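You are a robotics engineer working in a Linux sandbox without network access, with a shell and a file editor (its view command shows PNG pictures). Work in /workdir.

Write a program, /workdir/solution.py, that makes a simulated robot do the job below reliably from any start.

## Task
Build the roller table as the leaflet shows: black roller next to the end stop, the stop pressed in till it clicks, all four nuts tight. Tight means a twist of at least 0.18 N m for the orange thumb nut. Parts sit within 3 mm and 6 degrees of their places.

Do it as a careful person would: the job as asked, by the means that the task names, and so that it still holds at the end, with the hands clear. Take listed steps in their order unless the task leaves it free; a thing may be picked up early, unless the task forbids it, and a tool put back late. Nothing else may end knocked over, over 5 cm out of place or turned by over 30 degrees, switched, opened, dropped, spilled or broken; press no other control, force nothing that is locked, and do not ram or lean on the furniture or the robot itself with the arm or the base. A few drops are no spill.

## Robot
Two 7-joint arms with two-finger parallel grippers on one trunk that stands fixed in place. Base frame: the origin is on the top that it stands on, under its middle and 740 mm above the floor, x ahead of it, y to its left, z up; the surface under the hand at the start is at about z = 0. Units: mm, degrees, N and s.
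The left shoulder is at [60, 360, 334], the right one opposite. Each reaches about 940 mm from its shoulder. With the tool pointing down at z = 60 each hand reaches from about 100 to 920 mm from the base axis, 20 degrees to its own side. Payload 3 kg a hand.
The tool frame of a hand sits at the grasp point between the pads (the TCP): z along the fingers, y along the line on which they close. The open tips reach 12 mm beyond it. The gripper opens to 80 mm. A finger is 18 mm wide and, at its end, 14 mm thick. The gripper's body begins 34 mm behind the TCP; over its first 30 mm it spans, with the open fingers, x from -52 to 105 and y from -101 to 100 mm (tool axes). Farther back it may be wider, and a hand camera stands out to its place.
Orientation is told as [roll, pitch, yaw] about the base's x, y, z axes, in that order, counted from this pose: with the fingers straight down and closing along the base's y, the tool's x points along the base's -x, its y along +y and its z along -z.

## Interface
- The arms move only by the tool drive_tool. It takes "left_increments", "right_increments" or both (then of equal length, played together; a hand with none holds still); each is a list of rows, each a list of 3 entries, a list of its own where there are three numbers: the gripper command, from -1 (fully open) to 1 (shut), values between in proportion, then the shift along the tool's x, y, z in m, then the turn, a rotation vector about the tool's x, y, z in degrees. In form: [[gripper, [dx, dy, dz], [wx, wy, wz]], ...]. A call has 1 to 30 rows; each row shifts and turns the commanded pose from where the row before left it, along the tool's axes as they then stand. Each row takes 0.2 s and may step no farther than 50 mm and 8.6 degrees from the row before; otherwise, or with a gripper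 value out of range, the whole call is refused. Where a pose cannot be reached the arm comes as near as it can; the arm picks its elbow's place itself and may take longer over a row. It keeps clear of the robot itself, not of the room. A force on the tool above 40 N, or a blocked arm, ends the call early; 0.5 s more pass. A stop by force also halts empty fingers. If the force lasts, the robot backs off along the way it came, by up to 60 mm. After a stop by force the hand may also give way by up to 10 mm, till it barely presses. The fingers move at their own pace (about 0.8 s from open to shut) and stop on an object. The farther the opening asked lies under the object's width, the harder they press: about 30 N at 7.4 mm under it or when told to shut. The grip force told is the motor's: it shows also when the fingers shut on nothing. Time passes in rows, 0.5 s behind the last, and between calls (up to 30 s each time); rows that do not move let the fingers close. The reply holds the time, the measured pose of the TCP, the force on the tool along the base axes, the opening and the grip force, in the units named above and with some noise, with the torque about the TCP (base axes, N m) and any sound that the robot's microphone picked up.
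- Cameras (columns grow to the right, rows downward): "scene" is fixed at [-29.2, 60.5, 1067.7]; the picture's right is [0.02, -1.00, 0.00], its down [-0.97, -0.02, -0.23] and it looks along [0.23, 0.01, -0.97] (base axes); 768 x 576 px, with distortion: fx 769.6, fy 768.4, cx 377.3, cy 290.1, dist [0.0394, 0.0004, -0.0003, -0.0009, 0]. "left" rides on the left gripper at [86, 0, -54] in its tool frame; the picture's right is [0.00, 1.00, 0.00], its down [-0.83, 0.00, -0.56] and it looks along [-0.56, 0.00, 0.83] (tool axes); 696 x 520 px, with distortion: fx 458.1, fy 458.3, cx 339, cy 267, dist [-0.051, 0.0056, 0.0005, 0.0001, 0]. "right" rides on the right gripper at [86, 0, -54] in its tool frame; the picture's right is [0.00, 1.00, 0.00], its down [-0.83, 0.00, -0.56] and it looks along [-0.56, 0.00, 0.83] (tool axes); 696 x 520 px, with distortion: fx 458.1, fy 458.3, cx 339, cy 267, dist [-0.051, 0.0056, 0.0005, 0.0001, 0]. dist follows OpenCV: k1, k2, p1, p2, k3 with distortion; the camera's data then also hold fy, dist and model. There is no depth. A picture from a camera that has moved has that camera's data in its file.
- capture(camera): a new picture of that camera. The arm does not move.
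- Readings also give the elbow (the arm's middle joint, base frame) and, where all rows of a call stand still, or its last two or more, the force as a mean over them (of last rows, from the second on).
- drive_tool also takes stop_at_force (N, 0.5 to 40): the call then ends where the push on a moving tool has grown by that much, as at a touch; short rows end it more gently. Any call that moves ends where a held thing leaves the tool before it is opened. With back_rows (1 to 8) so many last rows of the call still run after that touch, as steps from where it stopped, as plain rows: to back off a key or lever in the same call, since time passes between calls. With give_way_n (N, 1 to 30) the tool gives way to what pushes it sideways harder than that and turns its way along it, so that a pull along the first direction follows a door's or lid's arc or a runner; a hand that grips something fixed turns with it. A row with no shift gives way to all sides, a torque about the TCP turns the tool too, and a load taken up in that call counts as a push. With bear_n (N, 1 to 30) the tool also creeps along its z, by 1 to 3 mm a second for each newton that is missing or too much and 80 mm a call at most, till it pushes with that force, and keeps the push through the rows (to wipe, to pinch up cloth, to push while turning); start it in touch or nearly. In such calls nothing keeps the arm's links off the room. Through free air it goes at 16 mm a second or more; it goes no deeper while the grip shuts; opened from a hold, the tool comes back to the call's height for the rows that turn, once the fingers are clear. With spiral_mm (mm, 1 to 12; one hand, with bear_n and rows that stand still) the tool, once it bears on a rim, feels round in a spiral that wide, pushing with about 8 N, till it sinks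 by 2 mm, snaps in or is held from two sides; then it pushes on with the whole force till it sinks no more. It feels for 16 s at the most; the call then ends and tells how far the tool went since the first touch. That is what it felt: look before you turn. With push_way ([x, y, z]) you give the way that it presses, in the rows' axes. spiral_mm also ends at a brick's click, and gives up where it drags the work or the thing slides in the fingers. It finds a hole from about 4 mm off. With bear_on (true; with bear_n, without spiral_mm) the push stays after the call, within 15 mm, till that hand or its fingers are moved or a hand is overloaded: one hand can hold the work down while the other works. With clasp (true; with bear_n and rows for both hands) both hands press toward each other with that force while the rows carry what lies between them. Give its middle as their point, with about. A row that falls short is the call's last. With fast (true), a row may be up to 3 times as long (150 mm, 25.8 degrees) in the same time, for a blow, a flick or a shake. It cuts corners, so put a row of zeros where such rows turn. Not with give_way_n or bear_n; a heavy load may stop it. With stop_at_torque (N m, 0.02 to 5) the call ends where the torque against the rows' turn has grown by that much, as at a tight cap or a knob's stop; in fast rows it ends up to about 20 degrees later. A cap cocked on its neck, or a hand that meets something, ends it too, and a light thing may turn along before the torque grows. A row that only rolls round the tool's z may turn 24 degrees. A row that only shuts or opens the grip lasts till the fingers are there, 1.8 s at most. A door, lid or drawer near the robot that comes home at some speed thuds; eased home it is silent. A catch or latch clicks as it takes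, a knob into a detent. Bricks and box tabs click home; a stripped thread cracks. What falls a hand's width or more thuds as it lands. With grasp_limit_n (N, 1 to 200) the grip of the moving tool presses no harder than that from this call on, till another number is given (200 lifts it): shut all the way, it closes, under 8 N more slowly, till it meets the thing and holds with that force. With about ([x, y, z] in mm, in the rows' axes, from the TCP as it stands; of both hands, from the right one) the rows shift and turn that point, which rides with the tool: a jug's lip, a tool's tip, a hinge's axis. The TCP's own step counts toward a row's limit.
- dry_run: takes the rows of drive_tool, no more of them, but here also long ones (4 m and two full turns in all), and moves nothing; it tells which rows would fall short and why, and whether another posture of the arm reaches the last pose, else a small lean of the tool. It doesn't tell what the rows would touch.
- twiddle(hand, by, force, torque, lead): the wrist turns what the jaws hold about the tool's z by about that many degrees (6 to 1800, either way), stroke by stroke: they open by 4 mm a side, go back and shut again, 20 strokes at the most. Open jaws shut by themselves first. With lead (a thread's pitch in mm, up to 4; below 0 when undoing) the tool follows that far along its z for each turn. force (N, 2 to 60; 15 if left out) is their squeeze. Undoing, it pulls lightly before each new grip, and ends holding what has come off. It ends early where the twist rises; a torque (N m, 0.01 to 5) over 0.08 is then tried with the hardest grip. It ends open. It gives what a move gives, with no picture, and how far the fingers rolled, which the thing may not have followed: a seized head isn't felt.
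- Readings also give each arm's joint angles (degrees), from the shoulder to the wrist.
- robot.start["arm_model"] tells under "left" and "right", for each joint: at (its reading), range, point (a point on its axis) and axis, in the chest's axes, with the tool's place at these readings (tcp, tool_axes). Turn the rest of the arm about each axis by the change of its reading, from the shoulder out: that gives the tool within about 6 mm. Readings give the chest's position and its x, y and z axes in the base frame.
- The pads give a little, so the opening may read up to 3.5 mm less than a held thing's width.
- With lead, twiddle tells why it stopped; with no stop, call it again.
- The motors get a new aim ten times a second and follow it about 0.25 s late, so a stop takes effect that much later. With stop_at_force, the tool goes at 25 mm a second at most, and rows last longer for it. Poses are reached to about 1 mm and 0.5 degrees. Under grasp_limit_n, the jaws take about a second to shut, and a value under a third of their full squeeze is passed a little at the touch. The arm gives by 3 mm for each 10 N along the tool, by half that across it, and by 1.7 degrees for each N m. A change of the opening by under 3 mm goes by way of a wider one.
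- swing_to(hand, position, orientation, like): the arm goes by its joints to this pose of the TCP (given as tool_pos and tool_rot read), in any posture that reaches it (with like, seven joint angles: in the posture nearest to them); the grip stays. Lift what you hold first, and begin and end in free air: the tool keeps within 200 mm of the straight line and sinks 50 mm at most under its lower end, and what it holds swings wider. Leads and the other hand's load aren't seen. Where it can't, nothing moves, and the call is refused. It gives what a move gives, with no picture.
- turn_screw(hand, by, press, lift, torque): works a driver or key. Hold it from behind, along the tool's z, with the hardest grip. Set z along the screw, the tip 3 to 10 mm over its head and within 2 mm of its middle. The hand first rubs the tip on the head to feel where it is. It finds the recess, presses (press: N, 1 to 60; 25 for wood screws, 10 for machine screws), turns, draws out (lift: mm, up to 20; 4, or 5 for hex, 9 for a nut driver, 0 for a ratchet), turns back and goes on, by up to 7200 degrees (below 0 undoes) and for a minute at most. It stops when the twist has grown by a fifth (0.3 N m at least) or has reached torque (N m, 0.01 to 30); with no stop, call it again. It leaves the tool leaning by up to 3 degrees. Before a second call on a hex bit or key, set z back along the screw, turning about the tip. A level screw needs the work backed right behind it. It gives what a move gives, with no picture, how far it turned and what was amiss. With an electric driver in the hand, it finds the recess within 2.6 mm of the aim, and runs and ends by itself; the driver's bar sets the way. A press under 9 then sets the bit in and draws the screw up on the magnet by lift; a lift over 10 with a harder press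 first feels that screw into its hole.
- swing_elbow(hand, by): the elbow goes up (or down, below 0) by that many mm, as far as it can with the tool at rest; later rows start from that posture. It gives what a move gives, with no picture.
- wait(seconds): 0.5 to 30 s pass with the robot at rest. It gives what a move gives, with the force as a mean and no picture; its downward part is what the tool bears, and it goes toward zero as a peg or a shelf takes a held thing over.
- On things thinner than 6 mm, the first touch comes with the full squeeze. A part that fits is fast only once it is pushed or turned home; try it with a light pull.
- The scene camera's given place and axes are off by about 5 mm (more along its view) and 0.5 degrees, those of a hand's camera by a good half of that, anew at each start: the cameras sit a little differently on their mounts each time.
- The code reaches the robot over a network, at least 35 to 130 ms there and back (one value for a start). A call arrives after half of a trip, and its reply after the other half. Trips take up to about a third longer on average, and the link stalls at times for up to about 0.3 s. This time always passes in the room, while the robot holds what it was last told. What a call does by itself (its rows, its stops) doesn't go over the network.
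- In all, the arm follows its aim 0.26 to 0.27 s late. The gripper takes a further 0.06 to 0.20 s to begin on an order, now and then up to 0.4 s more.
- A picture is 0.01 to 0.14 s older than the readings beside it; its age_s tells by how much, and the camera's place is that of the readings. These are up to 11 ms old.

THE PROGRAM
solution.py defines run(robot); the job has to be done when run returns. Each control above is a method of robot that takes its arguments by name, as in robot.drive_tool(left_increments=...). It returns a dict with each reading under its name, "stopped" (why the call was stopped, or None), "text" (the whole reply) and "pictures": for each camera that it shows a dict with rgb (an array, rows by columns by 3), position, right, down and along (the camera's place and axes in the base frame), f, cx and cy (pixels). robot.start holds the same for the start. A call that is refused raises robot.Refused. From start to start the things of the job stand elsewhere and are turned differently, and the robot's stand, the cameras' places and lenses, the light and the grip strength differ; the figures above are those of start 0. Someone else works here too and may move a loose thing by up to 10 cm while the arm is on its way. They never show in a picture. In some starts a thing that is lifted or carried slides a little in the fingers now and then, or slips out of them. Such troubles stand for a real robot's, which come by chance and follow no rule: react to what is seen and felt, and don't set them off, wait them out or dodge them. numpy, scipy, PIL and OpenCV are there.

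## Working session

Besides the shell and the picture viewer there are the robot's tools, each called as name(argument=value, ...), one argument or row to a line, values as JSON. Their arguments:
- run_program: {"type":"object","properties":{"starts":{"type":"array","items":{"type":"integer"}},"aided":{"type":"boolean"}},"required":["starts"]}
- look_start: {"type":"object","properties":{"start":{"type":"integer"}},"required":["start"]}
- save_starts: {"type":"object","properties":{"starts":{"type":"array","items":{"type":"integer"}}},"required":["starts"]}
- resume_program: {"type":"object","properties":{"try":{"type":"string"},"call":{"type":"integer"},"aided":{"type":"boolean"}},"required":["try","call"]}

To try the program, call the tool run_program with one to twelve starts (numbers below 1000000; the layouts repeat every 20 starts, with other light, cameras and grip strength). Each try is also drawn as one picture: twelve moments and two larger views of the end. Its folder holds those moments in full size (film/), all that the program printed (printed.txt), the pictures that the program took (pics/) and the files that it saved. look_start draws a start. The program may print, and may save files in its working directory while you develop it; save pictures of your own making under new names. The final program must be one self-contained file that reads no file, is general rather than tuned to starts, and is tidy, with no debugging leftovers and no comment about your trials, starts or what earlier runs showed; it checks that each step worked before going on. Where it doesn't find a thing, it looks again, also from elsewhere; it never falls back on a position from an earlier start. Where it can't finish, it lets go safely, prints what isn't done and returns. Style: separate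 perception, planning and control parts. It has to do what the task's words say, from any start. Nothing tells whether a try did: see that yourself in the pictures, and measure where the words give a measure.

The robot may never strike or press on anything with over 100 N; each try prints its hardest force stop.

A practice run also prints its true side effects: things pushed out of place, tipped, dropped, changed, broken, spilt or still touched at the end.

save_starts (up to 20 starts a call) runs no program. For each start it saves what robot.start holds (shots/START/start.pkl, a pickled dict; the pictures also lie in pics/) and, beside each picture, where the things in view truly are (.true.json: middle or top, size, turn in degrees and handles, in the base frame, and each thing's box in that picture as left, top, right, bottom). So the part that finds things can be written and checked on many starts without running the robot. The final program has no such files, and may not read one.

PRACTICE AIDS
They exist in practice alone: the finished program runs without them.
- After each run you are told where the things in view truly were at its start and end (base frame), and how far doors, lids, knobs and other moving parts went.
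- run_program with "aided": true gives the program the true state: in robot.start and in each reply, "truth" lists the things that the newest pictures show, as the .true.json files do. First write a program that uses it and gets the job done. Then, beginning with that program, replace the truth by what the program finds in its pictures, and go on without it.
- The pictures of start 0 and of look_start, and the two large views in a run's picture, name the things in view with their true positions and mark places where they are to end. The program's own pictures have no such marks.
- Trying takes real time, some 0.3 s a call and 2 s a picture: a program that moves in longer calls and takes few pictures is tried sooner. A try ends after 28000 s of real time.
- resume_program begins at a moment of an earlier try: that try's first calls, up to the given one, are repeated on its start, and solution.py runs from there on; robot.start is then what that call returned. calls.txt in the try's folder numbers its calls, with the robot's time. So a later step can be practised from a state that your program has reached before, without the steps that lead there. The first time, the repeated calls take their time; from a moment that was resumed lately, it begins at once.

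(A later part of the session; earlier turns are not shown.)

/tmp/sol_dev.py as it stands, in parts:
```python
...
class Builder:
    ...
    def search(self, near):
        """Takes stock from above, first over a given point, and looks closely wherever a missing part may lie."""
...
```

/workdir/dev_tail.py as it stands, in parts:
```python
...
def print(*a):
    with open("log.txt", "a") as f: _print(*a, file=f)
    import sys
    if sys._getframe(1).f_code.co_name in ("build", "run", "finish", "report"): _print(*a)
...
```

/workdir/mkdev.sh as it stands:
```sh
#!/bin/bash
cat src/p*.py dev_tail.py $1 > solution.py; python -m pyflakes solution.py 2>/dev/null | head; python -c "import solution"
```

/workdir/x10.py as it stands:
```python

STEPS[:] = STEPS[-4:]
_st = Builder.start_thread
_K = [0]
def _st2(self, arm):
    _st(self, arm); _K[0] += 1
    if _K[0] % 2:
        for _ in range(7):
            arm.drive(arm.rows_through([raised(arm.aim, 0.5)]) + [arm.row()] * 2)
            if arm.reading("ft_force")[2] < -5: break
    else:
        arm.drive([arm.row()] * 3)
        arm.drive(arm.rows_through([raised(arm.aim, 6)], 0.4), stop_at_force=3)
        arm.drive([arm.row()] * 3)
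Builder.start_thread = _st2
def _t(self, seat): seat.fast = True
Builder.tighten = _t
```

run_program(
  starts=[46],
)

```text
start 46: the program ran to its end; ended at 159 s after 52 calls; force stops 0; side effects: none; picture: runs/034_start46/film.png
truly, at the start (base frame, mm): roller table frame middle [310.0, 143.0, 36.0], turned -94.0 degrees; silver roller middle [283.0, 543.0, 21.0], turned -87.0 degrees; silver roller middle [286.0, 479.0, 21.0], turned -87.0 degrees; silver roller middle [289.0, 416.0, 21.0], turned -87.0 degrees; silver roller middle [292.0, 352.0, 21.0], turned -87.0 degrees; silver roller middle [230.0, -76.0, 21.0], turned -90.0 degrees; black brake roller middle [230.0, -136.0, 21.0], turned -90.0 degrees; purple guide rail middle [353.0, 450.0, 14.0], turned -87.0 degrees; purple guide rail middle [329.0, -176.0, 14.0], turned -90.0 degrees; orange thumb nut middle [205.0, -231.0, 16.0], turned -90.0 degrees; orange thumb nut middle [205.0, -286.0, 16.0], turned -90.0 degrees; orange thumb nut middle [261.0, -231.0, 16.0], turned -90.0 degrees; orange thumb nut middle [261.0, -286.0, 16.0], turned -90.0 degrees; pink end stop middle [233.0, -182.0, 33.0], turned -90.0 degrees; leaflet middle [502.0, 85.0, 133.0], turned -89.0 degrees; right parts board of the roller table middle [263.0, -176.0, 8.0], turned -90.0 degrees
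truly, at the end (base frame, mm): roller table frame middle [310.0, 143.0, 36.0], turned -94.0 degrees; silver roller middle [283.0, 543.0, 21.0], turned -87.0 degrees; silver roller middle [286.0, 479.0, 21.0], turned -87.0 degrees; silver roller middle [289.0, 416.0, 21.0], turned -87.0 degrees; silver roller middle [292.0, 352.0, 21.0], turned -87.0 degrees; silver roller middle [230.0, -76.0, 21.0], turned -90.0 degrees; black brake roller middle [230.0, -136.0, 21.0], turned -90.0 degrees; purple guide rail middle [353.0, 450.0, 14.0], turned -87.0 degrees; purple guide rail middle [329.0, -176.0, 14.0], turned -90.0 degrees; orange thumb nut middle [205.0, -231.0, 16.0], turned -90.0 degrees; orange thumb nut middle [205.0, -286.0, 16.0], turned -90.0 degrees; orange thumb nut middle [261.0, -231.0, 16.0], turned -90.0 degrees; orange thumb nut middle [261.0, -286.0, 16.0], turned -90.0 degrees; pink end stop middle [233.0, -182.0, 33.0], turned -90.0 degrees; left parts board of the roller table middle [287.0, 448.0, 8.0], turned -87.0 degrees; green cloth middle [458.0, -706.0, 15.0]
nut: no nut can be reached
nut: no nut can be reached
nut: no nut can be reached
nut: no nut can be reached
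nut: no nut can be reached
nut: no nut can be reached
nut: no nut can be reached
nut: no nut can be reached
Giving up: no nut can be reached
Not done: nut, nut, nut, nut
```

```bash
cd /workdir; grep -A11 "r15 {'bear_n'" runs/034_start46/log.txt | sed -e "s/, /,/g; s/ drive / /" | cut -c1-150 | grep -v "fit\|look"
```

```text
(no output)
```

```bash
cd /workdir; sed -i 's/STEPS\[-4:\]/STEPS[-6:]/' x10.py; ./mkdev.sh x10.py
```

```text
(no output)
```

run_program(
  starts=[46],
)

```text
start 46: the program ran to its end; ended at 925 s after 381 calls; force stops 0; side effects: none; picture: runs/035_start46/film.png
truly, at the start (base frame, mm): roller table frame middle [310.0, 143.0, 36.0], turned -94.0 degrees; silver roller middle [283.0, 543.0, 21.0], turned -87.0 degrees; silver roller middle [286.0, 479.0, 21.0], turned -87.0 degrees; silver roller middle [289.0, 416.0, 21.0], turned -87.0 degrees; silver roller middle [292.0, 352.0, 21.0], turned -87.0 degrees; silver roller middle [230.0, -76.0, 21.0], turned -90.0 degrees; black brake roller middle [230.0, -136.0, 21.0], turned -90.0 degrees; purple guide rail middle [353.0, 450.0, 14.0], turned -87.0 degrees; purple guide rail middle [329.0, -176.0, 14.0], turned -90.0 degrees; orange thumb nut middle [205.0, -231.0, 16.0], turned -90.0 degrees; orange thumb nut middle [205.0, -286.0, 16.0], turned -90.0 degrees; orange thumb nut middle [261.0, -231.0, 16.0], turned -90.0 degrees; orange thumb nut middle [261.0, -286.0, 16.0], turned -90.0 degrees; pink end stop middle [233.0, -182.0, 33.0], turned -90.0 degrees; leaflet middle [502.0, 85.0, 133.0], turned -89.0 degrees; right parts board of the roller table middle [263.0, -176.0, 8.0], turned -90.0 degrees
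truly, at the end (base frame, mm): roller table frame middle [310.0, 142.0, 36.0], turned -95.0 degrees; silver roller middle [283.0, 543.0, 21.0], turned -87.0 degrees; silver roller middle [286.0, 479.0, 21.0], turned -87.0 degrees; silver roller middle [289.0, 416.0, 21.0], turned -87.0 degrees; silver roller middle [292.0, 352.0, 21.0], turned -87.0 degrees; silver roller middle [225.0, -76.0, 21.0], turned -91.0 degrees; black brake roller middle [224.0, -136.0, 21.0], turned -91.0 degrees; purple guide rail middle [355.0, 152.0, 56.0], turned 85.0 degrees; purple guide rail middle [267.0, 159.0, 56.0], turned -94.0 degrees; orange thumb nut middle [361.0, 232.0, 75.0], turned -141.0 degrees; orange thumb nut middle [273.0, 239.0, 75.0], turned -171.0 degrees; orange thumb nut middle [348.0, 72.0, 75.0], turned 170.0 degrees; orange thumb nut middle [260.0, 79.0, 75.0], turned 157.0 degrees; pink end stop middle [214.0, -195.0, 19.0], turned 89.0 degrees; left parts board of the roller table middle [287.0, 448.0, 8.0], turned -87.0 degrees; green cloth middle [458.0, -706.0, 15.0]
nut: the right hand was stopped on its way
nut: the right hand was stopped on its way
nut: the right hand was stopped on its way
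nut: the right hand was stopped on its way
nut: the right hand was stopped on its way
nut: the right hand was stopped on its way
nut: the right hand was stopped on its way
The roller table is built.
```

```bash
cd /workdir; grep -A11 "r15 {'bear_n'" runs/035_start46/log.txt | sed -e "s/, /,/g; s/ drive / /" | cut -c1-150 | grep -v "fit\|look"
```

```text
#215 539.5 r15 {'bear_n': 4} [348.6,73.1,82.1] [0.0,-1.2,75.2] F [1.4,2.3,2.9] T 0.01 gap 25.4 q [-7.0,134.0,-24.0]  
#216 540.6 r3  [348.6,73.1,82.1] [0.0,-1.2,75.2] F [1.8,3.4,2.2] T 0.03 gap 25.4 q [-7.0,134.0,-24.0]  
#217 541.8 r3  [348.6,73.1,82.1] [0.0,-1.2,75.2] F [2.4,3.4,1.3] T 0.03 gap 25.4 q [-7.0,134.0,-24.0]  
#218 543.0 r3  [348.5,73.1,82.1] [-0.1,-1.2,75.2] F [2.9,4.1,-1.5] T 0.0 gap 25.4 q [-7.0,134.0,-24.0]  
#219 544.2 r3  [348.5,73.1,82.1] [-0.1,-1.2,75.2] F [1.9,3.9,-0.5] T 0.02 gap 25.4 q [-7.0,134.0,-24.0]  
#220 545.4 r3  [348.5,73.1,82.1] [0.0,-1.2,75.2] F [1.9,4.0,-1.4] T 0.02 gap 25.4 q [-7.0,134.0,-24.0]  
#221 546.5 r3  [348.5,73.1,82.1] [0.0,-1.2,75.2] F [2.3,5.5,-3.2] T 0.03 gap 25.4 q [-7.0,134.0,-24.0]  
#222 547.7 r3  [348.3,73.0,82.2] [0.1,-1.1,75.1] F [3.2,2.1,-4.3] T 0.0 gap 25.4 q [-7.0,134.0,-24.0]  
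#223 549.1 r1  [348.4,72.9,82.1] [0.1,-1.2,75.1] F [-1.0,0.3,0.2] T 0.0 gap 33.2 q [-6.0,134.0,-24.0]  
#224 551.3 r8  [346.4,71.0,125.6] [0.1,-1.2,75.6] F [0.3,-0.1,0.7] T 0.02 gap 33.2 q [-7.0,135.0,-23.0]  
#225 552.3 r2  [349.6,73.8,124.7] [0.1,-1.2,75.1] F [1.0,0.8,-0.1] T 0.02 gap 33.2 q [-7.0,134.0,-22.0]  
--
#263 653.1 r15 {'bear_n': 4} [360.4,233.1,82.1] [-0.2,-0.7,-44.5] F [-2.0,-5.1,2.3] T 0.01 gap 25.2 q [-5.0,100.0,105.0]  
#264 654.3 r3  [360.4,233.1,82.1] [-0.2,-0.7,-44.5] F [-1.8,-4.4,2.2] T 0.02 gap 25.2 q [-6.0,100.0,105.0]  
#265 655.8 r15 {'stop_at_force': 3} [360.3,233.1,82.1] [-0.1,-0.7,-44.4] F [-0.1,0.1,0.6] T -0.01 gap 25.2 q [-5.0,100.0,105.0] row 5 (right): touch 
#266 657.0 r3  [360.3,233.1,82.1] [-0.1,-0.7,-44.4] F [0.1,-0.7,0.6] T -0.03 gap 25.2 q [-5.0,100.0,105.0]  
#267 657.9 r1  [360.6,233.5,82.3] [-0.1,-0.7,-44.4] F [0.4,0.0,0.9] T 0.03 gap 32.9 q [-5.0,100.0,105.0]  
#268 659.9 r7  [360.1,233.9,125.1] [-0.1,-0.7,-44.4] F [0.7,-0.4,-0.3] T 0.0 gap 32.9 q [-6.0,100.0,106.0]  
== build_in nut
   plan None 0
--
#322 800.4 r15 {'bear_n': 4} [260.6,80.1,81.9] [-0.1,-0.7,75.2] F [2.6,2.7,1.8] T 0.03 gap 25.0 q [-21.0,140.0,-22.0]  
#323 801.6 r3  [260.6,80.1,81.9] [-0.1,-0.6,75.2] F [2.4,0.3,2.5] T 0.01 gap 25.0 q [-21.0,140.0,-22.0]  
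#324 802.8 r3  [260.5,80.1,81.9] [-0.1,-0.6,75.3] F [2.6,0.4,-0.7] T 0.03 gap 25.0 q [-21.0,140.0,-22.0]  
#325 804.0 r3  [260.5,80.1,81.9] [-0.1,-0.6,75.3] F [3.1,2.3,-1.6] T 0.0 gap 25.0 q [-21.0,140.0,-22.0]  
#326 805.1 r3  [260.5,80.1,81.9] [-0.1,-0.6,75.3] F [2.4,2.3,-2.2] T -0.01 gap 25.0 q [-21.0,140.0,-22.0]  
#327 806.3 r3  [260.5,80.1,81.9] [-0.2,-0.6,75.3] F [2.1,3.6,-5.5] T 0.02 gap 25.0 q [-21.0,140.0,-22.0]  
#328 807.7 r1  [260.6,80.1,81.8] [-0.1,-0.6,75.3] F [0.1,-0.1,0.0] T 0.0 gap 32.9 q [-21.0,140.0,-22.0]  
#329 809.9 r8  [260.7,78.6,124.9] [-0.1,-0.6,75.3] F [0.0,-0.3,-0.4] T -0.02 gap 32.9 q [-24.0,141.0,-17.0]  
--
#370 905.5 r15 {'bear_n': 4} [273.9,239.7,81.4] [0.3,-0.7,45.1] F [1.1,-0.1,3.5] T 0.0 gap 24.7 q [-16.0,108.0,15.0]  
#371 906.7 r3  [274.0,239.7,81.4] [0.5,-0.7,44.9] F [1.8,-0.4,3.8] T -0.02 gap 24.6 q [-16.0,108.0,15.0]  
#372 907.7 r16 {'stop_at_force': 3} [274.0,239.7,81.4] [0.5,-0.8,44.9] F [0.5,0.7,0.6] T -0.04 gap 24.6 q [-16.0,108.0,15.0] row 2 (right): touch 
#373 908.9 r3  [274.0,239.7,81.4] [0.4,-0.6,45.2] F [2.9,0.8,-0.3] T 0.01 gap 24.6 q [-16.0,108.0,15.0]  
#374 910.4 r1  [272.7,239.5,81.2] [0.4,-0.6,45.2] F [-0.4,-0.8,0.2] T 0.02 gap 33.2 q [-16.0,108.0,15.0]  
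#375 912.6 r8  [273.1,239.6,123.0] [0.4,-0.6,45.2] F [0.2,0.1,0.1] T 0.01 gap 33.2 q [-17.0,108.0,16.0]  
#377 919.5 r30  [426.6,-496.1,334.8] [-2.0,30.9,4.0] F [0.3,0.1,1.1] T 0.02 gap 33.2 q [-55.0,126.0,-6.0]  
#378 920.9 r4  [379.4,-541.5,345.7] [-0.1,34.2,0.0] F [0.1,0.3,-0.3] T 0.02 gap 33.2 q [-57.0,127.0,-6.0]  
```

```bash
cd /workdir; for r in 032_start29:"rail does not show" 032_start30:"no longer on its stud" 032_start35:"no longer on its stud" 033_start40:"frame is no longer"; do echo "-- $r"; grep -B6 -m1 "${r#*:}" runs/${r%%:*}/log.txt | sed -e "s/, /,/g; s/ drive / /" | cut -c1-130; done
```

```text
-- 032_start29:rail does not show
   height 0.37
#165 339.3 r1  [238.1,63.0,66.1] [0.2,14.9,101.0] F [-0.5,-0.5,-0.8] T -0.02 gap 28.6 q [32.0,134.0,-8.0]  
#166 341.3 r7  [237.9,70.8,106.8] [0.1,14.7,101.0] F [-0.4,0.2,0.3] T -0.01 gap 28.6 q [36.0,134.0,-12.0]  
#167 look
   fit track_frame frame [-0.17,0.01,-0.0,-0.0,0.0,-0.0] 0.99 69
   fit check_seat rail [0.69,-0.91,0.0,-0.0,-0.0,0.0] 0.78 68
rail: the rail does not show in its place
-- 032_start30:no longer on its stud
#299 dry every row is in reach
#300 636.4 r26  [307.8,228.3,115.0] [0.2,0.1,-96.1] F [0.3,-0.5,-1.5] T 0.03 gap 32.7 q [43.0,105.0,-174.0]  
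#301 look
   fit track_frame frame [-1.98,0.21,0.0,-0.0,0.0,-0.09] 0.56 73
   fit check_seat nut [-0.49,-0.49,0.0,0.0,-0.0,-0.0] 0.27 95
   fit check_seat nut [2.34,-0.23,-0.0,0.0,-0.0,0.0] 0.34 95
nut: the nut is no longer on its stud
-- 032_start35:no longer on its stud
== tighten nut
#457 dry every row is in reach
#458 944.3 r18  [210.2,219.3,115.1] [0.0,-0.3,-167.9] F [0.4,-0.7,0.1] T 0.0 gap 33.2 q [7.0,117.0,-114.0]  
#459 look
   fit track_frame frame [2.13,-0.2,0.0,0.0,-0.0,-0.52] 0.55 40
   fit track_frame frame [2.15,0.02,0.0,0.0,-0.0,-0.42] 0.49 41
nut: the nut is no longer on its stud
-- 033_start40:frame is no longer
== insert
#264 536.7 r19  [341.7,218.6,93.8] [0.1,0.1,74.4] F [0.1,-0.4,-0.3] T -0.01 gap 23.8 q [-12.0,106.0,-18.0]  
#265 look
   fit find_in_hand nut [0.12,0.05,-0.36,0.0,1.35,0.0] 0.62 75
   fit track_frame frame [-1.02,0.21,-0.0,0.0,-0.0,0.1] 0.54 13
   fit track_frame frame [-0.11,0.02,0.0,-0.0,0.0,-0.14] 0.77 13
nut: the frame is no longer where it was
```

```bash
cd /workdir; python - <<'E'
import re,glob
tot=0
for f in sorted(glob.glob('runs/01[4-9]*/log.txt')+glob.glob('runs/02[0-6]*/log.txt')+glob.glob('runs/03[23]*/log.txt')):
    L=open(f).read().split('\n'); tot+=1
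    for i,l in enumerate(L):
        if 'held thing left' in l or ('no good hold' in l):
            if 'no good' in l:
                if any('held thing left' in k for k in L[i-4:i]): continue
                l=[k for k in L[i-3:i] if ' gap ' in k][-2]; kind='HOLD'
            else: kind='left'
            m=re.search(r'#(\d+) \S+ \w+ ([lr]\d+) .*?(\[[^\]]*\]) (\[[^\]]*\]) F.*?gap (\S+).*?(row \d+)?( \(|$)',l)
            what=next((k for k in L[i:i+6] if re.match('[a-z ]+: ',k)),'?').split(':')[0]
            prev=next(k for k in L[i::-1] if k.startswith('   plan') and 'None' not in k)
            src=re.search(r'\[[^\]]*\]',prev)[0]
            nx=next((k for k in L[i:] if k.startswith('   stray') and 'None' not in k),'')
            print(f.split('/')[1],kind,what,'#'+m[1],m[2],m[6],'from',src.replace('.0',''),'at',m[3],'gap',m[5],'->',nx.split('->')[-1][:48])
print(tot)
E
```

```text
014_start2 left silver roller #109 l18 row 9 from [257, 483, 21] at [317.2, 408.0, 120.4] gap 0.0 -> 
014_start2 left rail #259 r15 row 12 from [328, -177, 14] at [268.8, 103.0, 112.4] gap 0.1 -> 
015_start1 left rail #280 r15 row 9 from [330, -176, 14] at [344.2, -53.1, 120.0] gap 0.0 -> 
015_start2 left rail #203 r15 row 8 from [330, -176, 14] at [337.3, -82.2, 117.6] gap 0.0 -> 
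015_start5 left rail #450 l6 row 6 from [314, 446, 14] at [314.9, 442.1, 93.5] gap 0.3 -> 
020_start10 left nut #275 r15 row 3 from [329, -136, 18] at [329.5, -134.3, 56.8] gap 0.1 -> 
020_start12 left silver roller #124 l16 row 8 from [251, 480, 21] at [295.1, 424.0, 117.7] gap 0.0 -> 
020_start13 left black roller #66 r13 row 13 from [230, -136, 21] at [300.2, 55.5, 103.4] gap 0.1 -> 
020_start8 left end stop #41 r11 row 8 from [233, -183, 33] at [258.3, -99.5, 118.1] gap 0.0 -> 
020_start8 left rail #190 l30 row 11 from [324, 455, 14] at [334.5, 388.5, 111.0] gap 0.2 -> 
024_start20 left rail #147 l14 row 8 from [336, 441, 14] at [373.8, 325.5, 114.2] gap 0.0 ->  ([338.7, 437.3, 14.3], [0.0, -0.0, 1.0], 90) 5
026_start25 left silver roller #91 l14 row 9 from [279, 347, 21] at [313.9, 240.0, 118.1] gap 0.0 ->  ([341.1, 268.8, 12.6], [0.0, -0.0, 1.0], 120) 5
026_start25 left nut #505 r28 row 15 from [418, -249, 10] at [417.5, -43.1, 207.9] gap 0.0 ->  ([423.4, -172.6, 10.5], [0.05, 0.0, 1.0], -164)
032_start27 left nut #412 r8 row 8 from [261, -286, 18] at [331.1, -175.2, 50.0] gap 0.0 ->  ([333.6, -208.6, 19.5], [-1.0, -0.0, 0.02], 25)
032_start34 HOLD nut #169 r1 None from [262, -231, 18] at [263.1, -230.5, 25.8] gap 0.0 ->  ([299.9, -276.8, 17.0], [0.0, -0.0, 1.0], -97) 
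032_start36 HOLD silver roller #79 r4 None from [230, -76, 21] at [229.1, -76.7, 42.4] gap 19.8 ->  ([229.5, -77.1, 21.2], [0.0, 0.0, 1.0], 0) 5
032_start36 left rail #184 r15 row 10 from [330, -177, 14] at [358.3, -46.3, 123.0] gap 0.0 ->  ([328.7, -176.6, 14.1], [0.0, -0.0, 1.0], 89) 5
033_start41 left silver roller #115 l13 row 8 from [292, 409, 21] at [321.8, 309.3, 118.6] gap 0.0 ->  ([301.7, 408.3, 21.7], [0.0, -0.0, 1.0], 1) 5
033_start41 left silver roller #134 l15 row 7 from [302, 408, 22] at [327.1, 367.0, 118.8] gap 0.0 ->  ([308.9, 408.1, 23.3], [0.03, 0.0, 1.0], 0) 5
033_start41 left nut #320 r17 row 10 from [329, -176, 18] at [378.3, -6.8, 118.5] gap 0.0 ->  ([344.3, -147.0, 18.3], [-0.0, 0.0, 1.0], -12) 
033_start44 left silver roller #88 l14 row 9 from [256, 355, 21] at [311.4, 245.6, 120.0] gap 0.0 ->  ([329.8, 289.6, 12.4], [-0.0, -0.0, 1.0], -1) 5
033_start44 left silver roller #122 l14 row 7 from [267, 418, 21] at [310.4, 339.0, 118.7] gap 0.1 ->  ([278.9, 415.8, 21.3], [-0.0, -0.0, 1.0], 170) 
033_start45 left silver roller #73 l13 row 8 from [237, -76, 21] at [231.8, -24.3, 118.9] gap 0.1 ->  ([258.5, 207.1, 41.0], [-0.0, 0.0, 1.0], 4) 4
033_start45 left rail #410 l15 row 8 from [350, 438, 14] at [375.0, 323.3, 111.8] gap 0.0 ->  ([351.0, 436.8, 14.3], [-0.0, 0.0, 1.0], 87) 5
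033_start47 left silver roller #98 l14 row 7 from [248, 413, 21] at [297.4, 346.9, 118.0] gap 0.0 ->  ([263.7, 414.0, 23.5], [0.0, -0.0, 1.0], 3) 4
70
```

```bash
cd /workdir && ls && wc -l src/*.py && cat mkdev.sh && cat src/p1_base.py src/p2_shapes.py
```

```text
cal.pkl
camu.py
dev_tail.py
dv.py
e1.py
e2.py
e3.py
ef.py
exp_fine.py
exp_head.py
geo.py
head.py
kin.py
lf.py
lg.sh
mk.sh
mkdev.sh
mont.py
nuts.py
pics
pr.sh
rect.py
runs
shots
sm.py
sm2.py
sm3.py
solution.py
src
src_014
src_020
src_021
src_023
src_026
src_032
start0
stray_dev.py
strays.py
sub.py
sus2.py
sus3.py
sus_dev.py
t1.py
t2.py
t3.py
t4.py
t5.py
tall.py
tflip.py
tplan.py
tstray.py
v.py
why.py
x1.py
x10.py
x2.py
x3.py
x4.py
x5.py
x6.py
x7.py
x8.py
x9.py
   92 src/p1_base.py
  259 src/p2_shapes.py
  593 src/p3_see.py
  437 src/p4_plan.py
  147 src/p5_control.py
  438 src/p6_job.py
 1966 total
#!/bin/bash
cat src/p*.py dev_tail.py $1 > solution.py; python -m pyflakes solution.py 2>/dev/null | head; python -c "import solution"
"""Builds the roller table: end stop, black roller, five silver rollers, two rails, four nuts.

The file has five parts: geometry, the things' shapes, perception, planning and control,
followed by the job itself.  Lengths are in mm and angles in degrees; a pose is a 4 x 4 matrix.
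"""
import contextlib
import copy
import functools
import itertools
import re
from dataclasses import dataclass, replace

import cv2
import numpy as np
from scipy import ndimage
from scipy.optimize import least_squares
from scipy.spatial.transform import Rotation

# ======================================================================================
# Geometry
# ======================================================================================

X, Y, Z = np.eye(3)
inv = np.linalg.inv
norm = np.linalg.norm


def turn(axis, degrees):
    return cv2.Rodrigues(np.radians(degrees) * np.asarray(axis, float))[0]


def pose(position=(0, 0, 0), rotation=None):
    result = np.eye(4)
    result[:3, 3] = position
    if rotation is not None:
        result[:3, :3] = rotation
    return result


def at(x, y, z, yaw=0.0):
    return pose((x, y, z), turn(Z, yaw))


def spin(axis, degrees):
    return pose(rotation=turn(axis, degrees))


def apply(place, points):
    return np.asarray(points) @ place[:3, :3].T + place[:3, 3]


def nudged(place, change):
    """The pose shifted along and turned about its own axes by six numbers."""
    return place @ pose(change[:3], turn(change[3:], 1))


def change_between(a, b):
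    """The six numbers that nudge pose a to pose b."""
    step = inv(a) @ b
    return np.r_[step[:3, 3], Rotation.from_matrix(step[:3, :3]).as_rotvec(degrees=True)]


def raised(place, height):
    return pose(height * Z) @ place


def yaw_of(place):
    return np.degrees(np.arctan2(place[1, 0], place[0, 0]))


def unit(vectors):
    return vectors / np.maximum(norm(vectors, axis=-1, keepdims=True), 1e-9)


def wrapped(angle):
    return (angle + 180) % 360 - 180


def sights_blocked(eye, points, blocks, grow):
    """Tells for each point whether the way from the eye to it passes through a block."""
    way = points - eye
    way = np.where(np.abs(way) < 1e-9, 1e-9, way)[:, None]
    a, b = (blocks[:, 0] - grow - eye) / way, (blocks[:, 1] + grow - eye) / way
    enter, leave = np.minimum(a, b).max(2), np.maximum(a, b).min(2)
    return ((enter < leave) & (enter < 1) & (leave > 0)).any(1)


def gaps_to(points, blocks):
    """Each point's distance from the nearest block."""
    outside = np.maximum(blocks[:, 0] - points[:, None], points[:, None] - blocks[:, 1])
    return (norm(np.maximum(outside, 0), axis=2) + np.minimum(outside.max(2), 0)).min(1)


# ======================================================================================
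# Shapes.  Each thing has x along its length and z up; the fingers close along its y.
# ======================================================================================

class Shape:
    """A thing's edges, round sides and bulk, in its own axes."""

    def __init__(self, name, paint=None, rest=0.0, width=0.0):
        self.name, self.paint, self.kind = name, paint, self
        self.rest = rest                    # height of the origin over what the thing lies on
        self.width = width                  # between the fingers
        self.edges = np.zeros((0, 4, 3))    # point, tangent and the normals of both faces
        self.soft = np.zeros(0, bool)       # a soft edge shows only against what lies behind it
        self.blocks = np.zeros((0, 2, 3))   # lowest and highest corner
        self.drums = []                     # axis number, from, to, radius, middle
        self.skin = np.zeros((0, 2, 3))     # point and normal where the paint shows
        self.lean = np.eye(4)               # takes points into the axes of the blocks and drums
        self.likes = [np.eye(4), spin(Z, 180)]      # turns that leave it looking the same
        self.round = None                   # the axis about which it is round

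    def radius(self):
        """How far the thing reaches from its origin at the most."""
        drums = [norm(middle) + np.hypot(max(-start, end), radius) for _, start, end, radius, middle in self.drums]
        return max([*drums, *norm(np.abs(self.blocks).max(1), axis=1)]) + norm(self.lean[:3, 3])

    def turned(self, axis, degrees, width):
        """The same thing turned in its axes, to be gripped in another way."""
        shape, rotation = copy.copy(self), spin(unit(axis), degrees)
        shape.width, shape.lean = width, inv(rotation)
        shape.edges, shape.skin = apply(rotation, self.edges), apply(rotation, self.skin)
        return shape

    def add_edge(self, points, tangents, one_face, other_face, soft=False):
        rows = np.stack(np.broadcast_arrays(points, tangents, one_face, other_face), axis=1)
        self.edges, self.soft = np.concatenate([self.edges, rows]), np.r_[self.soft, [soft] * len(rows)]

    def line(self, a, b, one_face, other_face=None, step=4.0, soft=False):
        a, b = np.array(a, float), np.array(b, float)
        count = max(2, int(norm(b - a) / step))
        points = a + np.outer((np.arange(count) + 1) / (count + 1), b - a)
        self.add_edge(points, unit(b - a), one_face, one_face if other_face is None else other_face, soft)

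    def ring(self, middle, cap, radius, count, slopes=(0, 0), soft=False):
        """A circle round the axis cap, between two faces whose normals slope away from that axis."""
        first = np.roll(cap, 1)
        angles = 2 * np.pi * (np.arange(count) + 0.5) / count
        out = np.outer(np.cos(angles), first) + np.outer(np.sin(angles), np.cross(cap, first))
        faces = [np.cos(slope) * cap + np.sin(slope) * out for slope in np.radians(slopes)]
        self.add_edge(middle + radius * out, np.cross(cap, out), *faces, soft)

    def bevel(self, middle, cap, radius, width, count):
        """The bevelled end of a round thing."""
        self.ring(middle, cap, radius - width, count, (0, 45), soft=True)
        self.ring(middle - width * cap, cap, radius, count, (45, 90), soft=True)

    def block(self, low, high):
        self.blocks = np.concatenate([self.blocks, [np.sort([low, high], axis=0)]])

    def drum(self, axis, start, end, radius, middle=(0, 0, 0)):
        self.drums.append((axis, start, end, radius, np.array(middle, float)))

    def painted(self, points, normals):
        rows = np.stack(np.broadcast_arrays(np.array(points, float), normals), axis=1)
        self.skin = np.concatenate([self.skin, rows])

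    def cuboid(self, half, step, bevel=0.5):
        half, axes = np.array(half, float), np.eye(3)
        self.block(bevel - half, half - bevel)
        self.likes += [spin(X, 180), spin(Y, 180)]
        for i, s, t in itertools.product(range(3), (-1, 1), (-1, 1)):
            a, b = s * axes[i - 1], t * axes[i - 2]
            for face, middle in ((a, (a + b) * half - bevel * b), (b, (a + b) * half - bevel * a)):
                self.line(middle - half * axes[i], middle + half * axes[i], face, unit(a + b),
                          min(step, half[i] / 3), soft=True)
            self.painted([a * half + 0.4 * b * half + k * half * axes[i] for k in (-0.5, 0, 0.5)], a)

    def outline(self, eye):
        """Points and tangents of all edges and round sides that show from the eye."""
        points, tangents, one_face, other_face = self.edges.transpose(1, 0, 2)
        sight = unit(eye - points)
        least, most = np.sort([(sight * one_face).sum(1), (sight * other_face).sum(1)], axis=0)
        shown = np.where(self.soft, (least < 0) & (most > 0), most > 0.1)
        points, tangents, back = [points[shown]], [tangents[shown]], inv(self.lean)
        for axis, start, end, radius, middle in self.drums:
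            along = np.eye(3)[axis]
            away = (apply(self.lean, eye) - middle) * (1 - along)
            share = radius / max(norm(away), 1e-6)
            if share < 0.6:
                steps = np.linspace(start, end, max(3, int((end - start) / 2.5)) + 2)[1:-1]
                for side in (-1, 1):
                    out = share * unit(away) + side * np.sqrt(1 - share ** 2) * np.cross(along, unit(away))
                    points.append(apply(back, middle + radius * out + np.outer(steps, along)))
                    tangents.append(np.tile(back[:3, axis], (len(steps), 1)))
        points, tangents = np.vstack(points), np.vstack(tangents)
        shown = ~self.hides(eye, points, -0.35)
        return points[shown], tangents[shown]

    def hides(self, eye, points, grow):
        """Tells for each point whether this thing, grown all round, covers it from the eye."""
        eye, points, hidden = apply(self.lean, eye), apply(self.lean, points), np.zeros(len(points), bool)
        if len(self.blocks):
            hidden |= sights_blocked(eye, points, self.blocks, grow)
        way = points - eye
        for axis, start, end, radius, middle in self.drums:
            across = 1 - np.eye(3)[axis]
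            offset, flat = (eye - middle) * across, way * across
            square = np.maximum((flat ** 2).sum(1), 1e-9)
            nearest = -(flat @ offset) / square
            half = np.sqrt(np.maximum(nearest ** 2 - (offset @ offset - (radius + grow) ** 2) / square, 0))
            ends = (np.array([[start - grow], [end + grow]]) - eye[axis]) / (way[:, axis] + 1e-9)
            enter, leave = np.maximum(nearest - half, ends.min(0)), np.minimum(nearest + half, ends.max(0))
            hidden |= (enter < leave) & (enter < 1) & (leave > 0)
        return hidden

    def gaps(self, points):
        """Each point's distance from the thing."""
        points = apply(self.lean, points)
        gaps = gaps_to(points, self.blocks) if len(self.blocks) else np.full(len(points), np.inf)
        for axis, start, end, radius, middle in self.drums:
            beside = norm((points - middle) * (1 - np.eye(3)[axis]), axis=1) - radius
            beyond = np.maximum(start - points[:, axis], points[:, axis] - end)
            outside = np.hypot(np.maximum(beside, 0), np.maximum(beyond, 0))
            gaps = np.minimum(gaps, outside + np.minimum(np.maximum(beside, beyond), 0))
        return gaps


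SLOTS = (100, 60, 20, -20, -60, -100)       # along the frame, the first next to the end stop
STUD_X, STUD_Y, STUD_TOP = 80, 44, 71
WALL_TOP, RAIL_TOP, SOCKET_X = 50, 62, 142
BOARD_TOP, RAIL_ON_BOARD = 8, 66
COLUMN = 100.7                              # of the leaflet's print


def frame_shape():
    shape = Shape("frame", "green")
    shape.block((-131.5, -62.5, 0), (158.5, 62.5, 14))
    shape.block((SOCKET_X - 10.4, -27.4, 0), (SOCKET_X + 10.4, 27.4, 43))
    shape.line((-131.5, -34, 14), (-131.5, 34, 14), Z, -X)
    slots = np.sort(SLOTS)
    for s in (-1, 1):
        shape.block((-126, s * 44.6, 0), (157, s * 54, WALL_TOP))
        shape.block((-126, s * 35, 0), (157, s * 54, 37.3))
        shape.line((-126, s * 54, WALL_TOP), (157, s * 54, WALL_TOP), Z, s * Y, 6)
        shape.line((-126, s * 54, 14), (157, s * 54, 14), s * Y, step=9)
        shape.line((-126, s * 35, 14), (125, s * 35, 14), -s * Y, step=9)
        shape.line((-131.5, s * 62.5, 3), (158.5, s * 62.5, 3), s * Y, step=12)
        for a, b in zip(np.r_[-126, slots + 6.2], np.r_[slots - 6.2, 157]):
            shape.block((a, s * 35, 0), (b, s * 54, WALL_TOP))
            shape.line((a, s * 35, WALL_TOP), (b, s * 35, WALL_TOP), Z, -s * Y)
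        for x in slots:
            shape.line((x - 4, s * 44.6, WALL_TOP), (x + 4, s * 44.6, WALL_TOP), Z, -s * Y)
            for k in (-1, 1):
                shape.line((x + k * 6.2, s * 35, WALL_TOP), (x + k * 6.2, s * 44.6, WALL_TOP), Z, step=3)
                shape.line((x + k * 4.4, s * 35, 48.2), (x + k * 4.4, s * 44.6, 48.2), unit(Z - k * X), step=3)
                shape.line((x + k * 4.4, s * 35, 37.3), (x + k * 4.4, s * 35, 48.2), -s * Y, step=3)
        for k, x in ((-1, -126), (1, 157)):
            shape.line((x, s * 35, WALL_TOP), (x, s * 54, WALL_TOP), Z, k * X, 2.5)
            shape.line((x, s * 54, 14), (x, s * 54, WALL_TOP), s * Y, k * X)
            shape.line((x, s * 35, 14), (x, s * 35, WALL_TOP), -s * Y, k * X, 6)
            shape.drum(2, WALL_TOP, STUD_TOP - 1, 3, (k * STUD_X, s * STUD_Y, 0))
        shape.line((SOCKET_X + s * 10.4, -27.4, 44), (SOCKET_X + s * 10.4, 27.4, 44), Z, s * X)
        shape.line((SOCKET_X - 8, s * 27.4, 44), (SOCKET_X + 8, s * 27.4, 44), Z, s * Y)
        shape.painted([(SOCKET_X + s * 9, y, 44) for y in (-20, -10, 0, 10, 20)], Z)
    return shape


def roller_shape(paint):
    shape = Shape(paint + " roller", paint, rest=13.3, width=25)
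    shape.round = X
    shape.drum(0, -31.8, 31.8, 12.5)
    for s in (-1, 1):
        shape.drum(0, *sorted((s * 33, s * 42.3)), 4)
        shape.bevel(s * 33 * X, s * X, 12.5, 1.2, 48)
        shape.bevel(s * 43.35 * X, s * X, 4, 1.05, 28)
        shape.ring(s * 33.2 * X, s * X, 9.05, 32)
    for out in (turn(X, angle) @ Z for angle in range(0, 360, 30)):
        shape.painted([12.5 * out + x * X for x in (-24, -12, 0, 12, 24)], out)
    return shape


def stop_shape():
    shape = Shape("end stop", "pink", rest=25, width=12)
    shape.cuboid((23, 6, 25), 3)
    return shape


def rail_shape():
    shape = Shape("rail", "purple", rest=6, width=18)
    shape.cuboid((120, 9, 6), 5)
    for x, z in itertools.product((-STUD_X, STUD_X), (-1, 1)):
        shape.ring(x * X + 6 * z * Z, z * Z, 3.9, 20)
    return shape


def nut_shape():
    shape = Shape("nut", "orange", rest=10, width=25.5)
    shape.round, shape.likes = Z, [spin(Z, angle) for angle in range(0, 360, 15)]
    shape.drum(2, -5, 5, 12.8)
    shape.drum(2, -10, -5, 7)
    shape.ring(5 * Z, Z, 12.8, 48, (0, 90))
    shape.ring(-5 * Z, -Z, 12.8, 48, (0, 90))
    shape.ring(-10 * Z, -Z, 7, 30, (0, 90))
    shape.ring(5 * Z, Z, 3.4, 20)
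    shape.ring(-10 * Z, -Z, 3.4, 20)
    for out in (turn(Z, angle) @ X for angle in range(0, 360, 30)):
        shape.painted([9 * out + 5 * Z], Z)
        shape.painted([10 * out - 5 * Z], -Z)
        shape.painted([12.6 * out], out)
    return shape


def leaflet_shape():
    """An A3 sheet that leans back on its stand; the origin is under the middle of its foot."""
    shape = Shape("leaflet")
    sheet = pose(4 * Z, turn(X, 60))
    shape.lean = inv(sheet)
    shape.block((-210, 0, -160), (210, 297, 0))
    for x, low, high in ((-210, 0, 297), (210, 0, 297), (106, 47, 85), (196, 47, 85),
                         *((COLUMN * column, 8, 270) for column in range(-2, 3))):
        shape.line(*apply(sheet, [(x, low, 0), (x, high, 0)]), sheet[:3, 2], step=6)
    for y, left, right in ((0, -210, 210), (139, -201, 201), (47, 106, 196), (85, 106, 196)):
        shape.line(*apply(sheet, [(left, y, 0), (right, y, 0)]), sheet[:3, 2], step=6)
    return shape


def post_shape(radius):
    """The foot of an arm, or the stand between the arms."""
    shape = Shape("post")
    shape.drum(2, 0, 420, radius)
    shape.drum(2, 0, 40, 80)
    return shape


def plain_shape(name, *blocks):
    shape = Shape(name)
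    for low, high in blocks:
        shape.block(low, high)
    return shape


BOARD = plain_shape("board", ((-135, -85, -8), (135, 85, 0)))
CRADLE = plain_shape("cradle", ((-20, -14, 0), (20, 14, 8)))        # under a roller
POCKET = plain_shape("pocket", ((-28, -10, 0), (28, 10, 9)))        # round the end stop's foot
BOUNDS = plain_shape("bounds of the workplace", ((680, -2000, 0), (2000, 2000, 280)),
                     ((725, -2000, 0), (2000, 2000, 2000)), ((-2000, 725, 0), (2000, 2000, 2000)))
FRAME, STOP, RAIL, NUT = frame_shape(), stop_shape(), rail_shape(), nut_shape()
BLACK, SILVER = roller_shape("black"), roller_shape("silver")
LEAFLET, FOOT, STAND = leaflet_shape(), post_shape(75), post_shape(28)

ROLLERS = BLACK, SILVER

# The leaflet's steps: each part with its pose in the frame's axes.
STEPS = [(STOP, at(SOCKET_X, 0, 55, 90)),
         *((SILVER if i else BLACK, at(x, 0, 41.3, 90)) for i, x in enumerate(SLOTS)),
         *((RAIL, at(0, y, WALL_TOP + RAIL.rest)) for y in (STUD_Y, -STUD_Y)),
         *((NUT, at(x, y, RAIL_TOP + NUT.rest)) for y in (STUD_Y, -STUD_Y) for x in (STUD_X, -STUD_X))]
THREAD = 5.6    # a nut stands this much over its seat when its thread begins to take
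```

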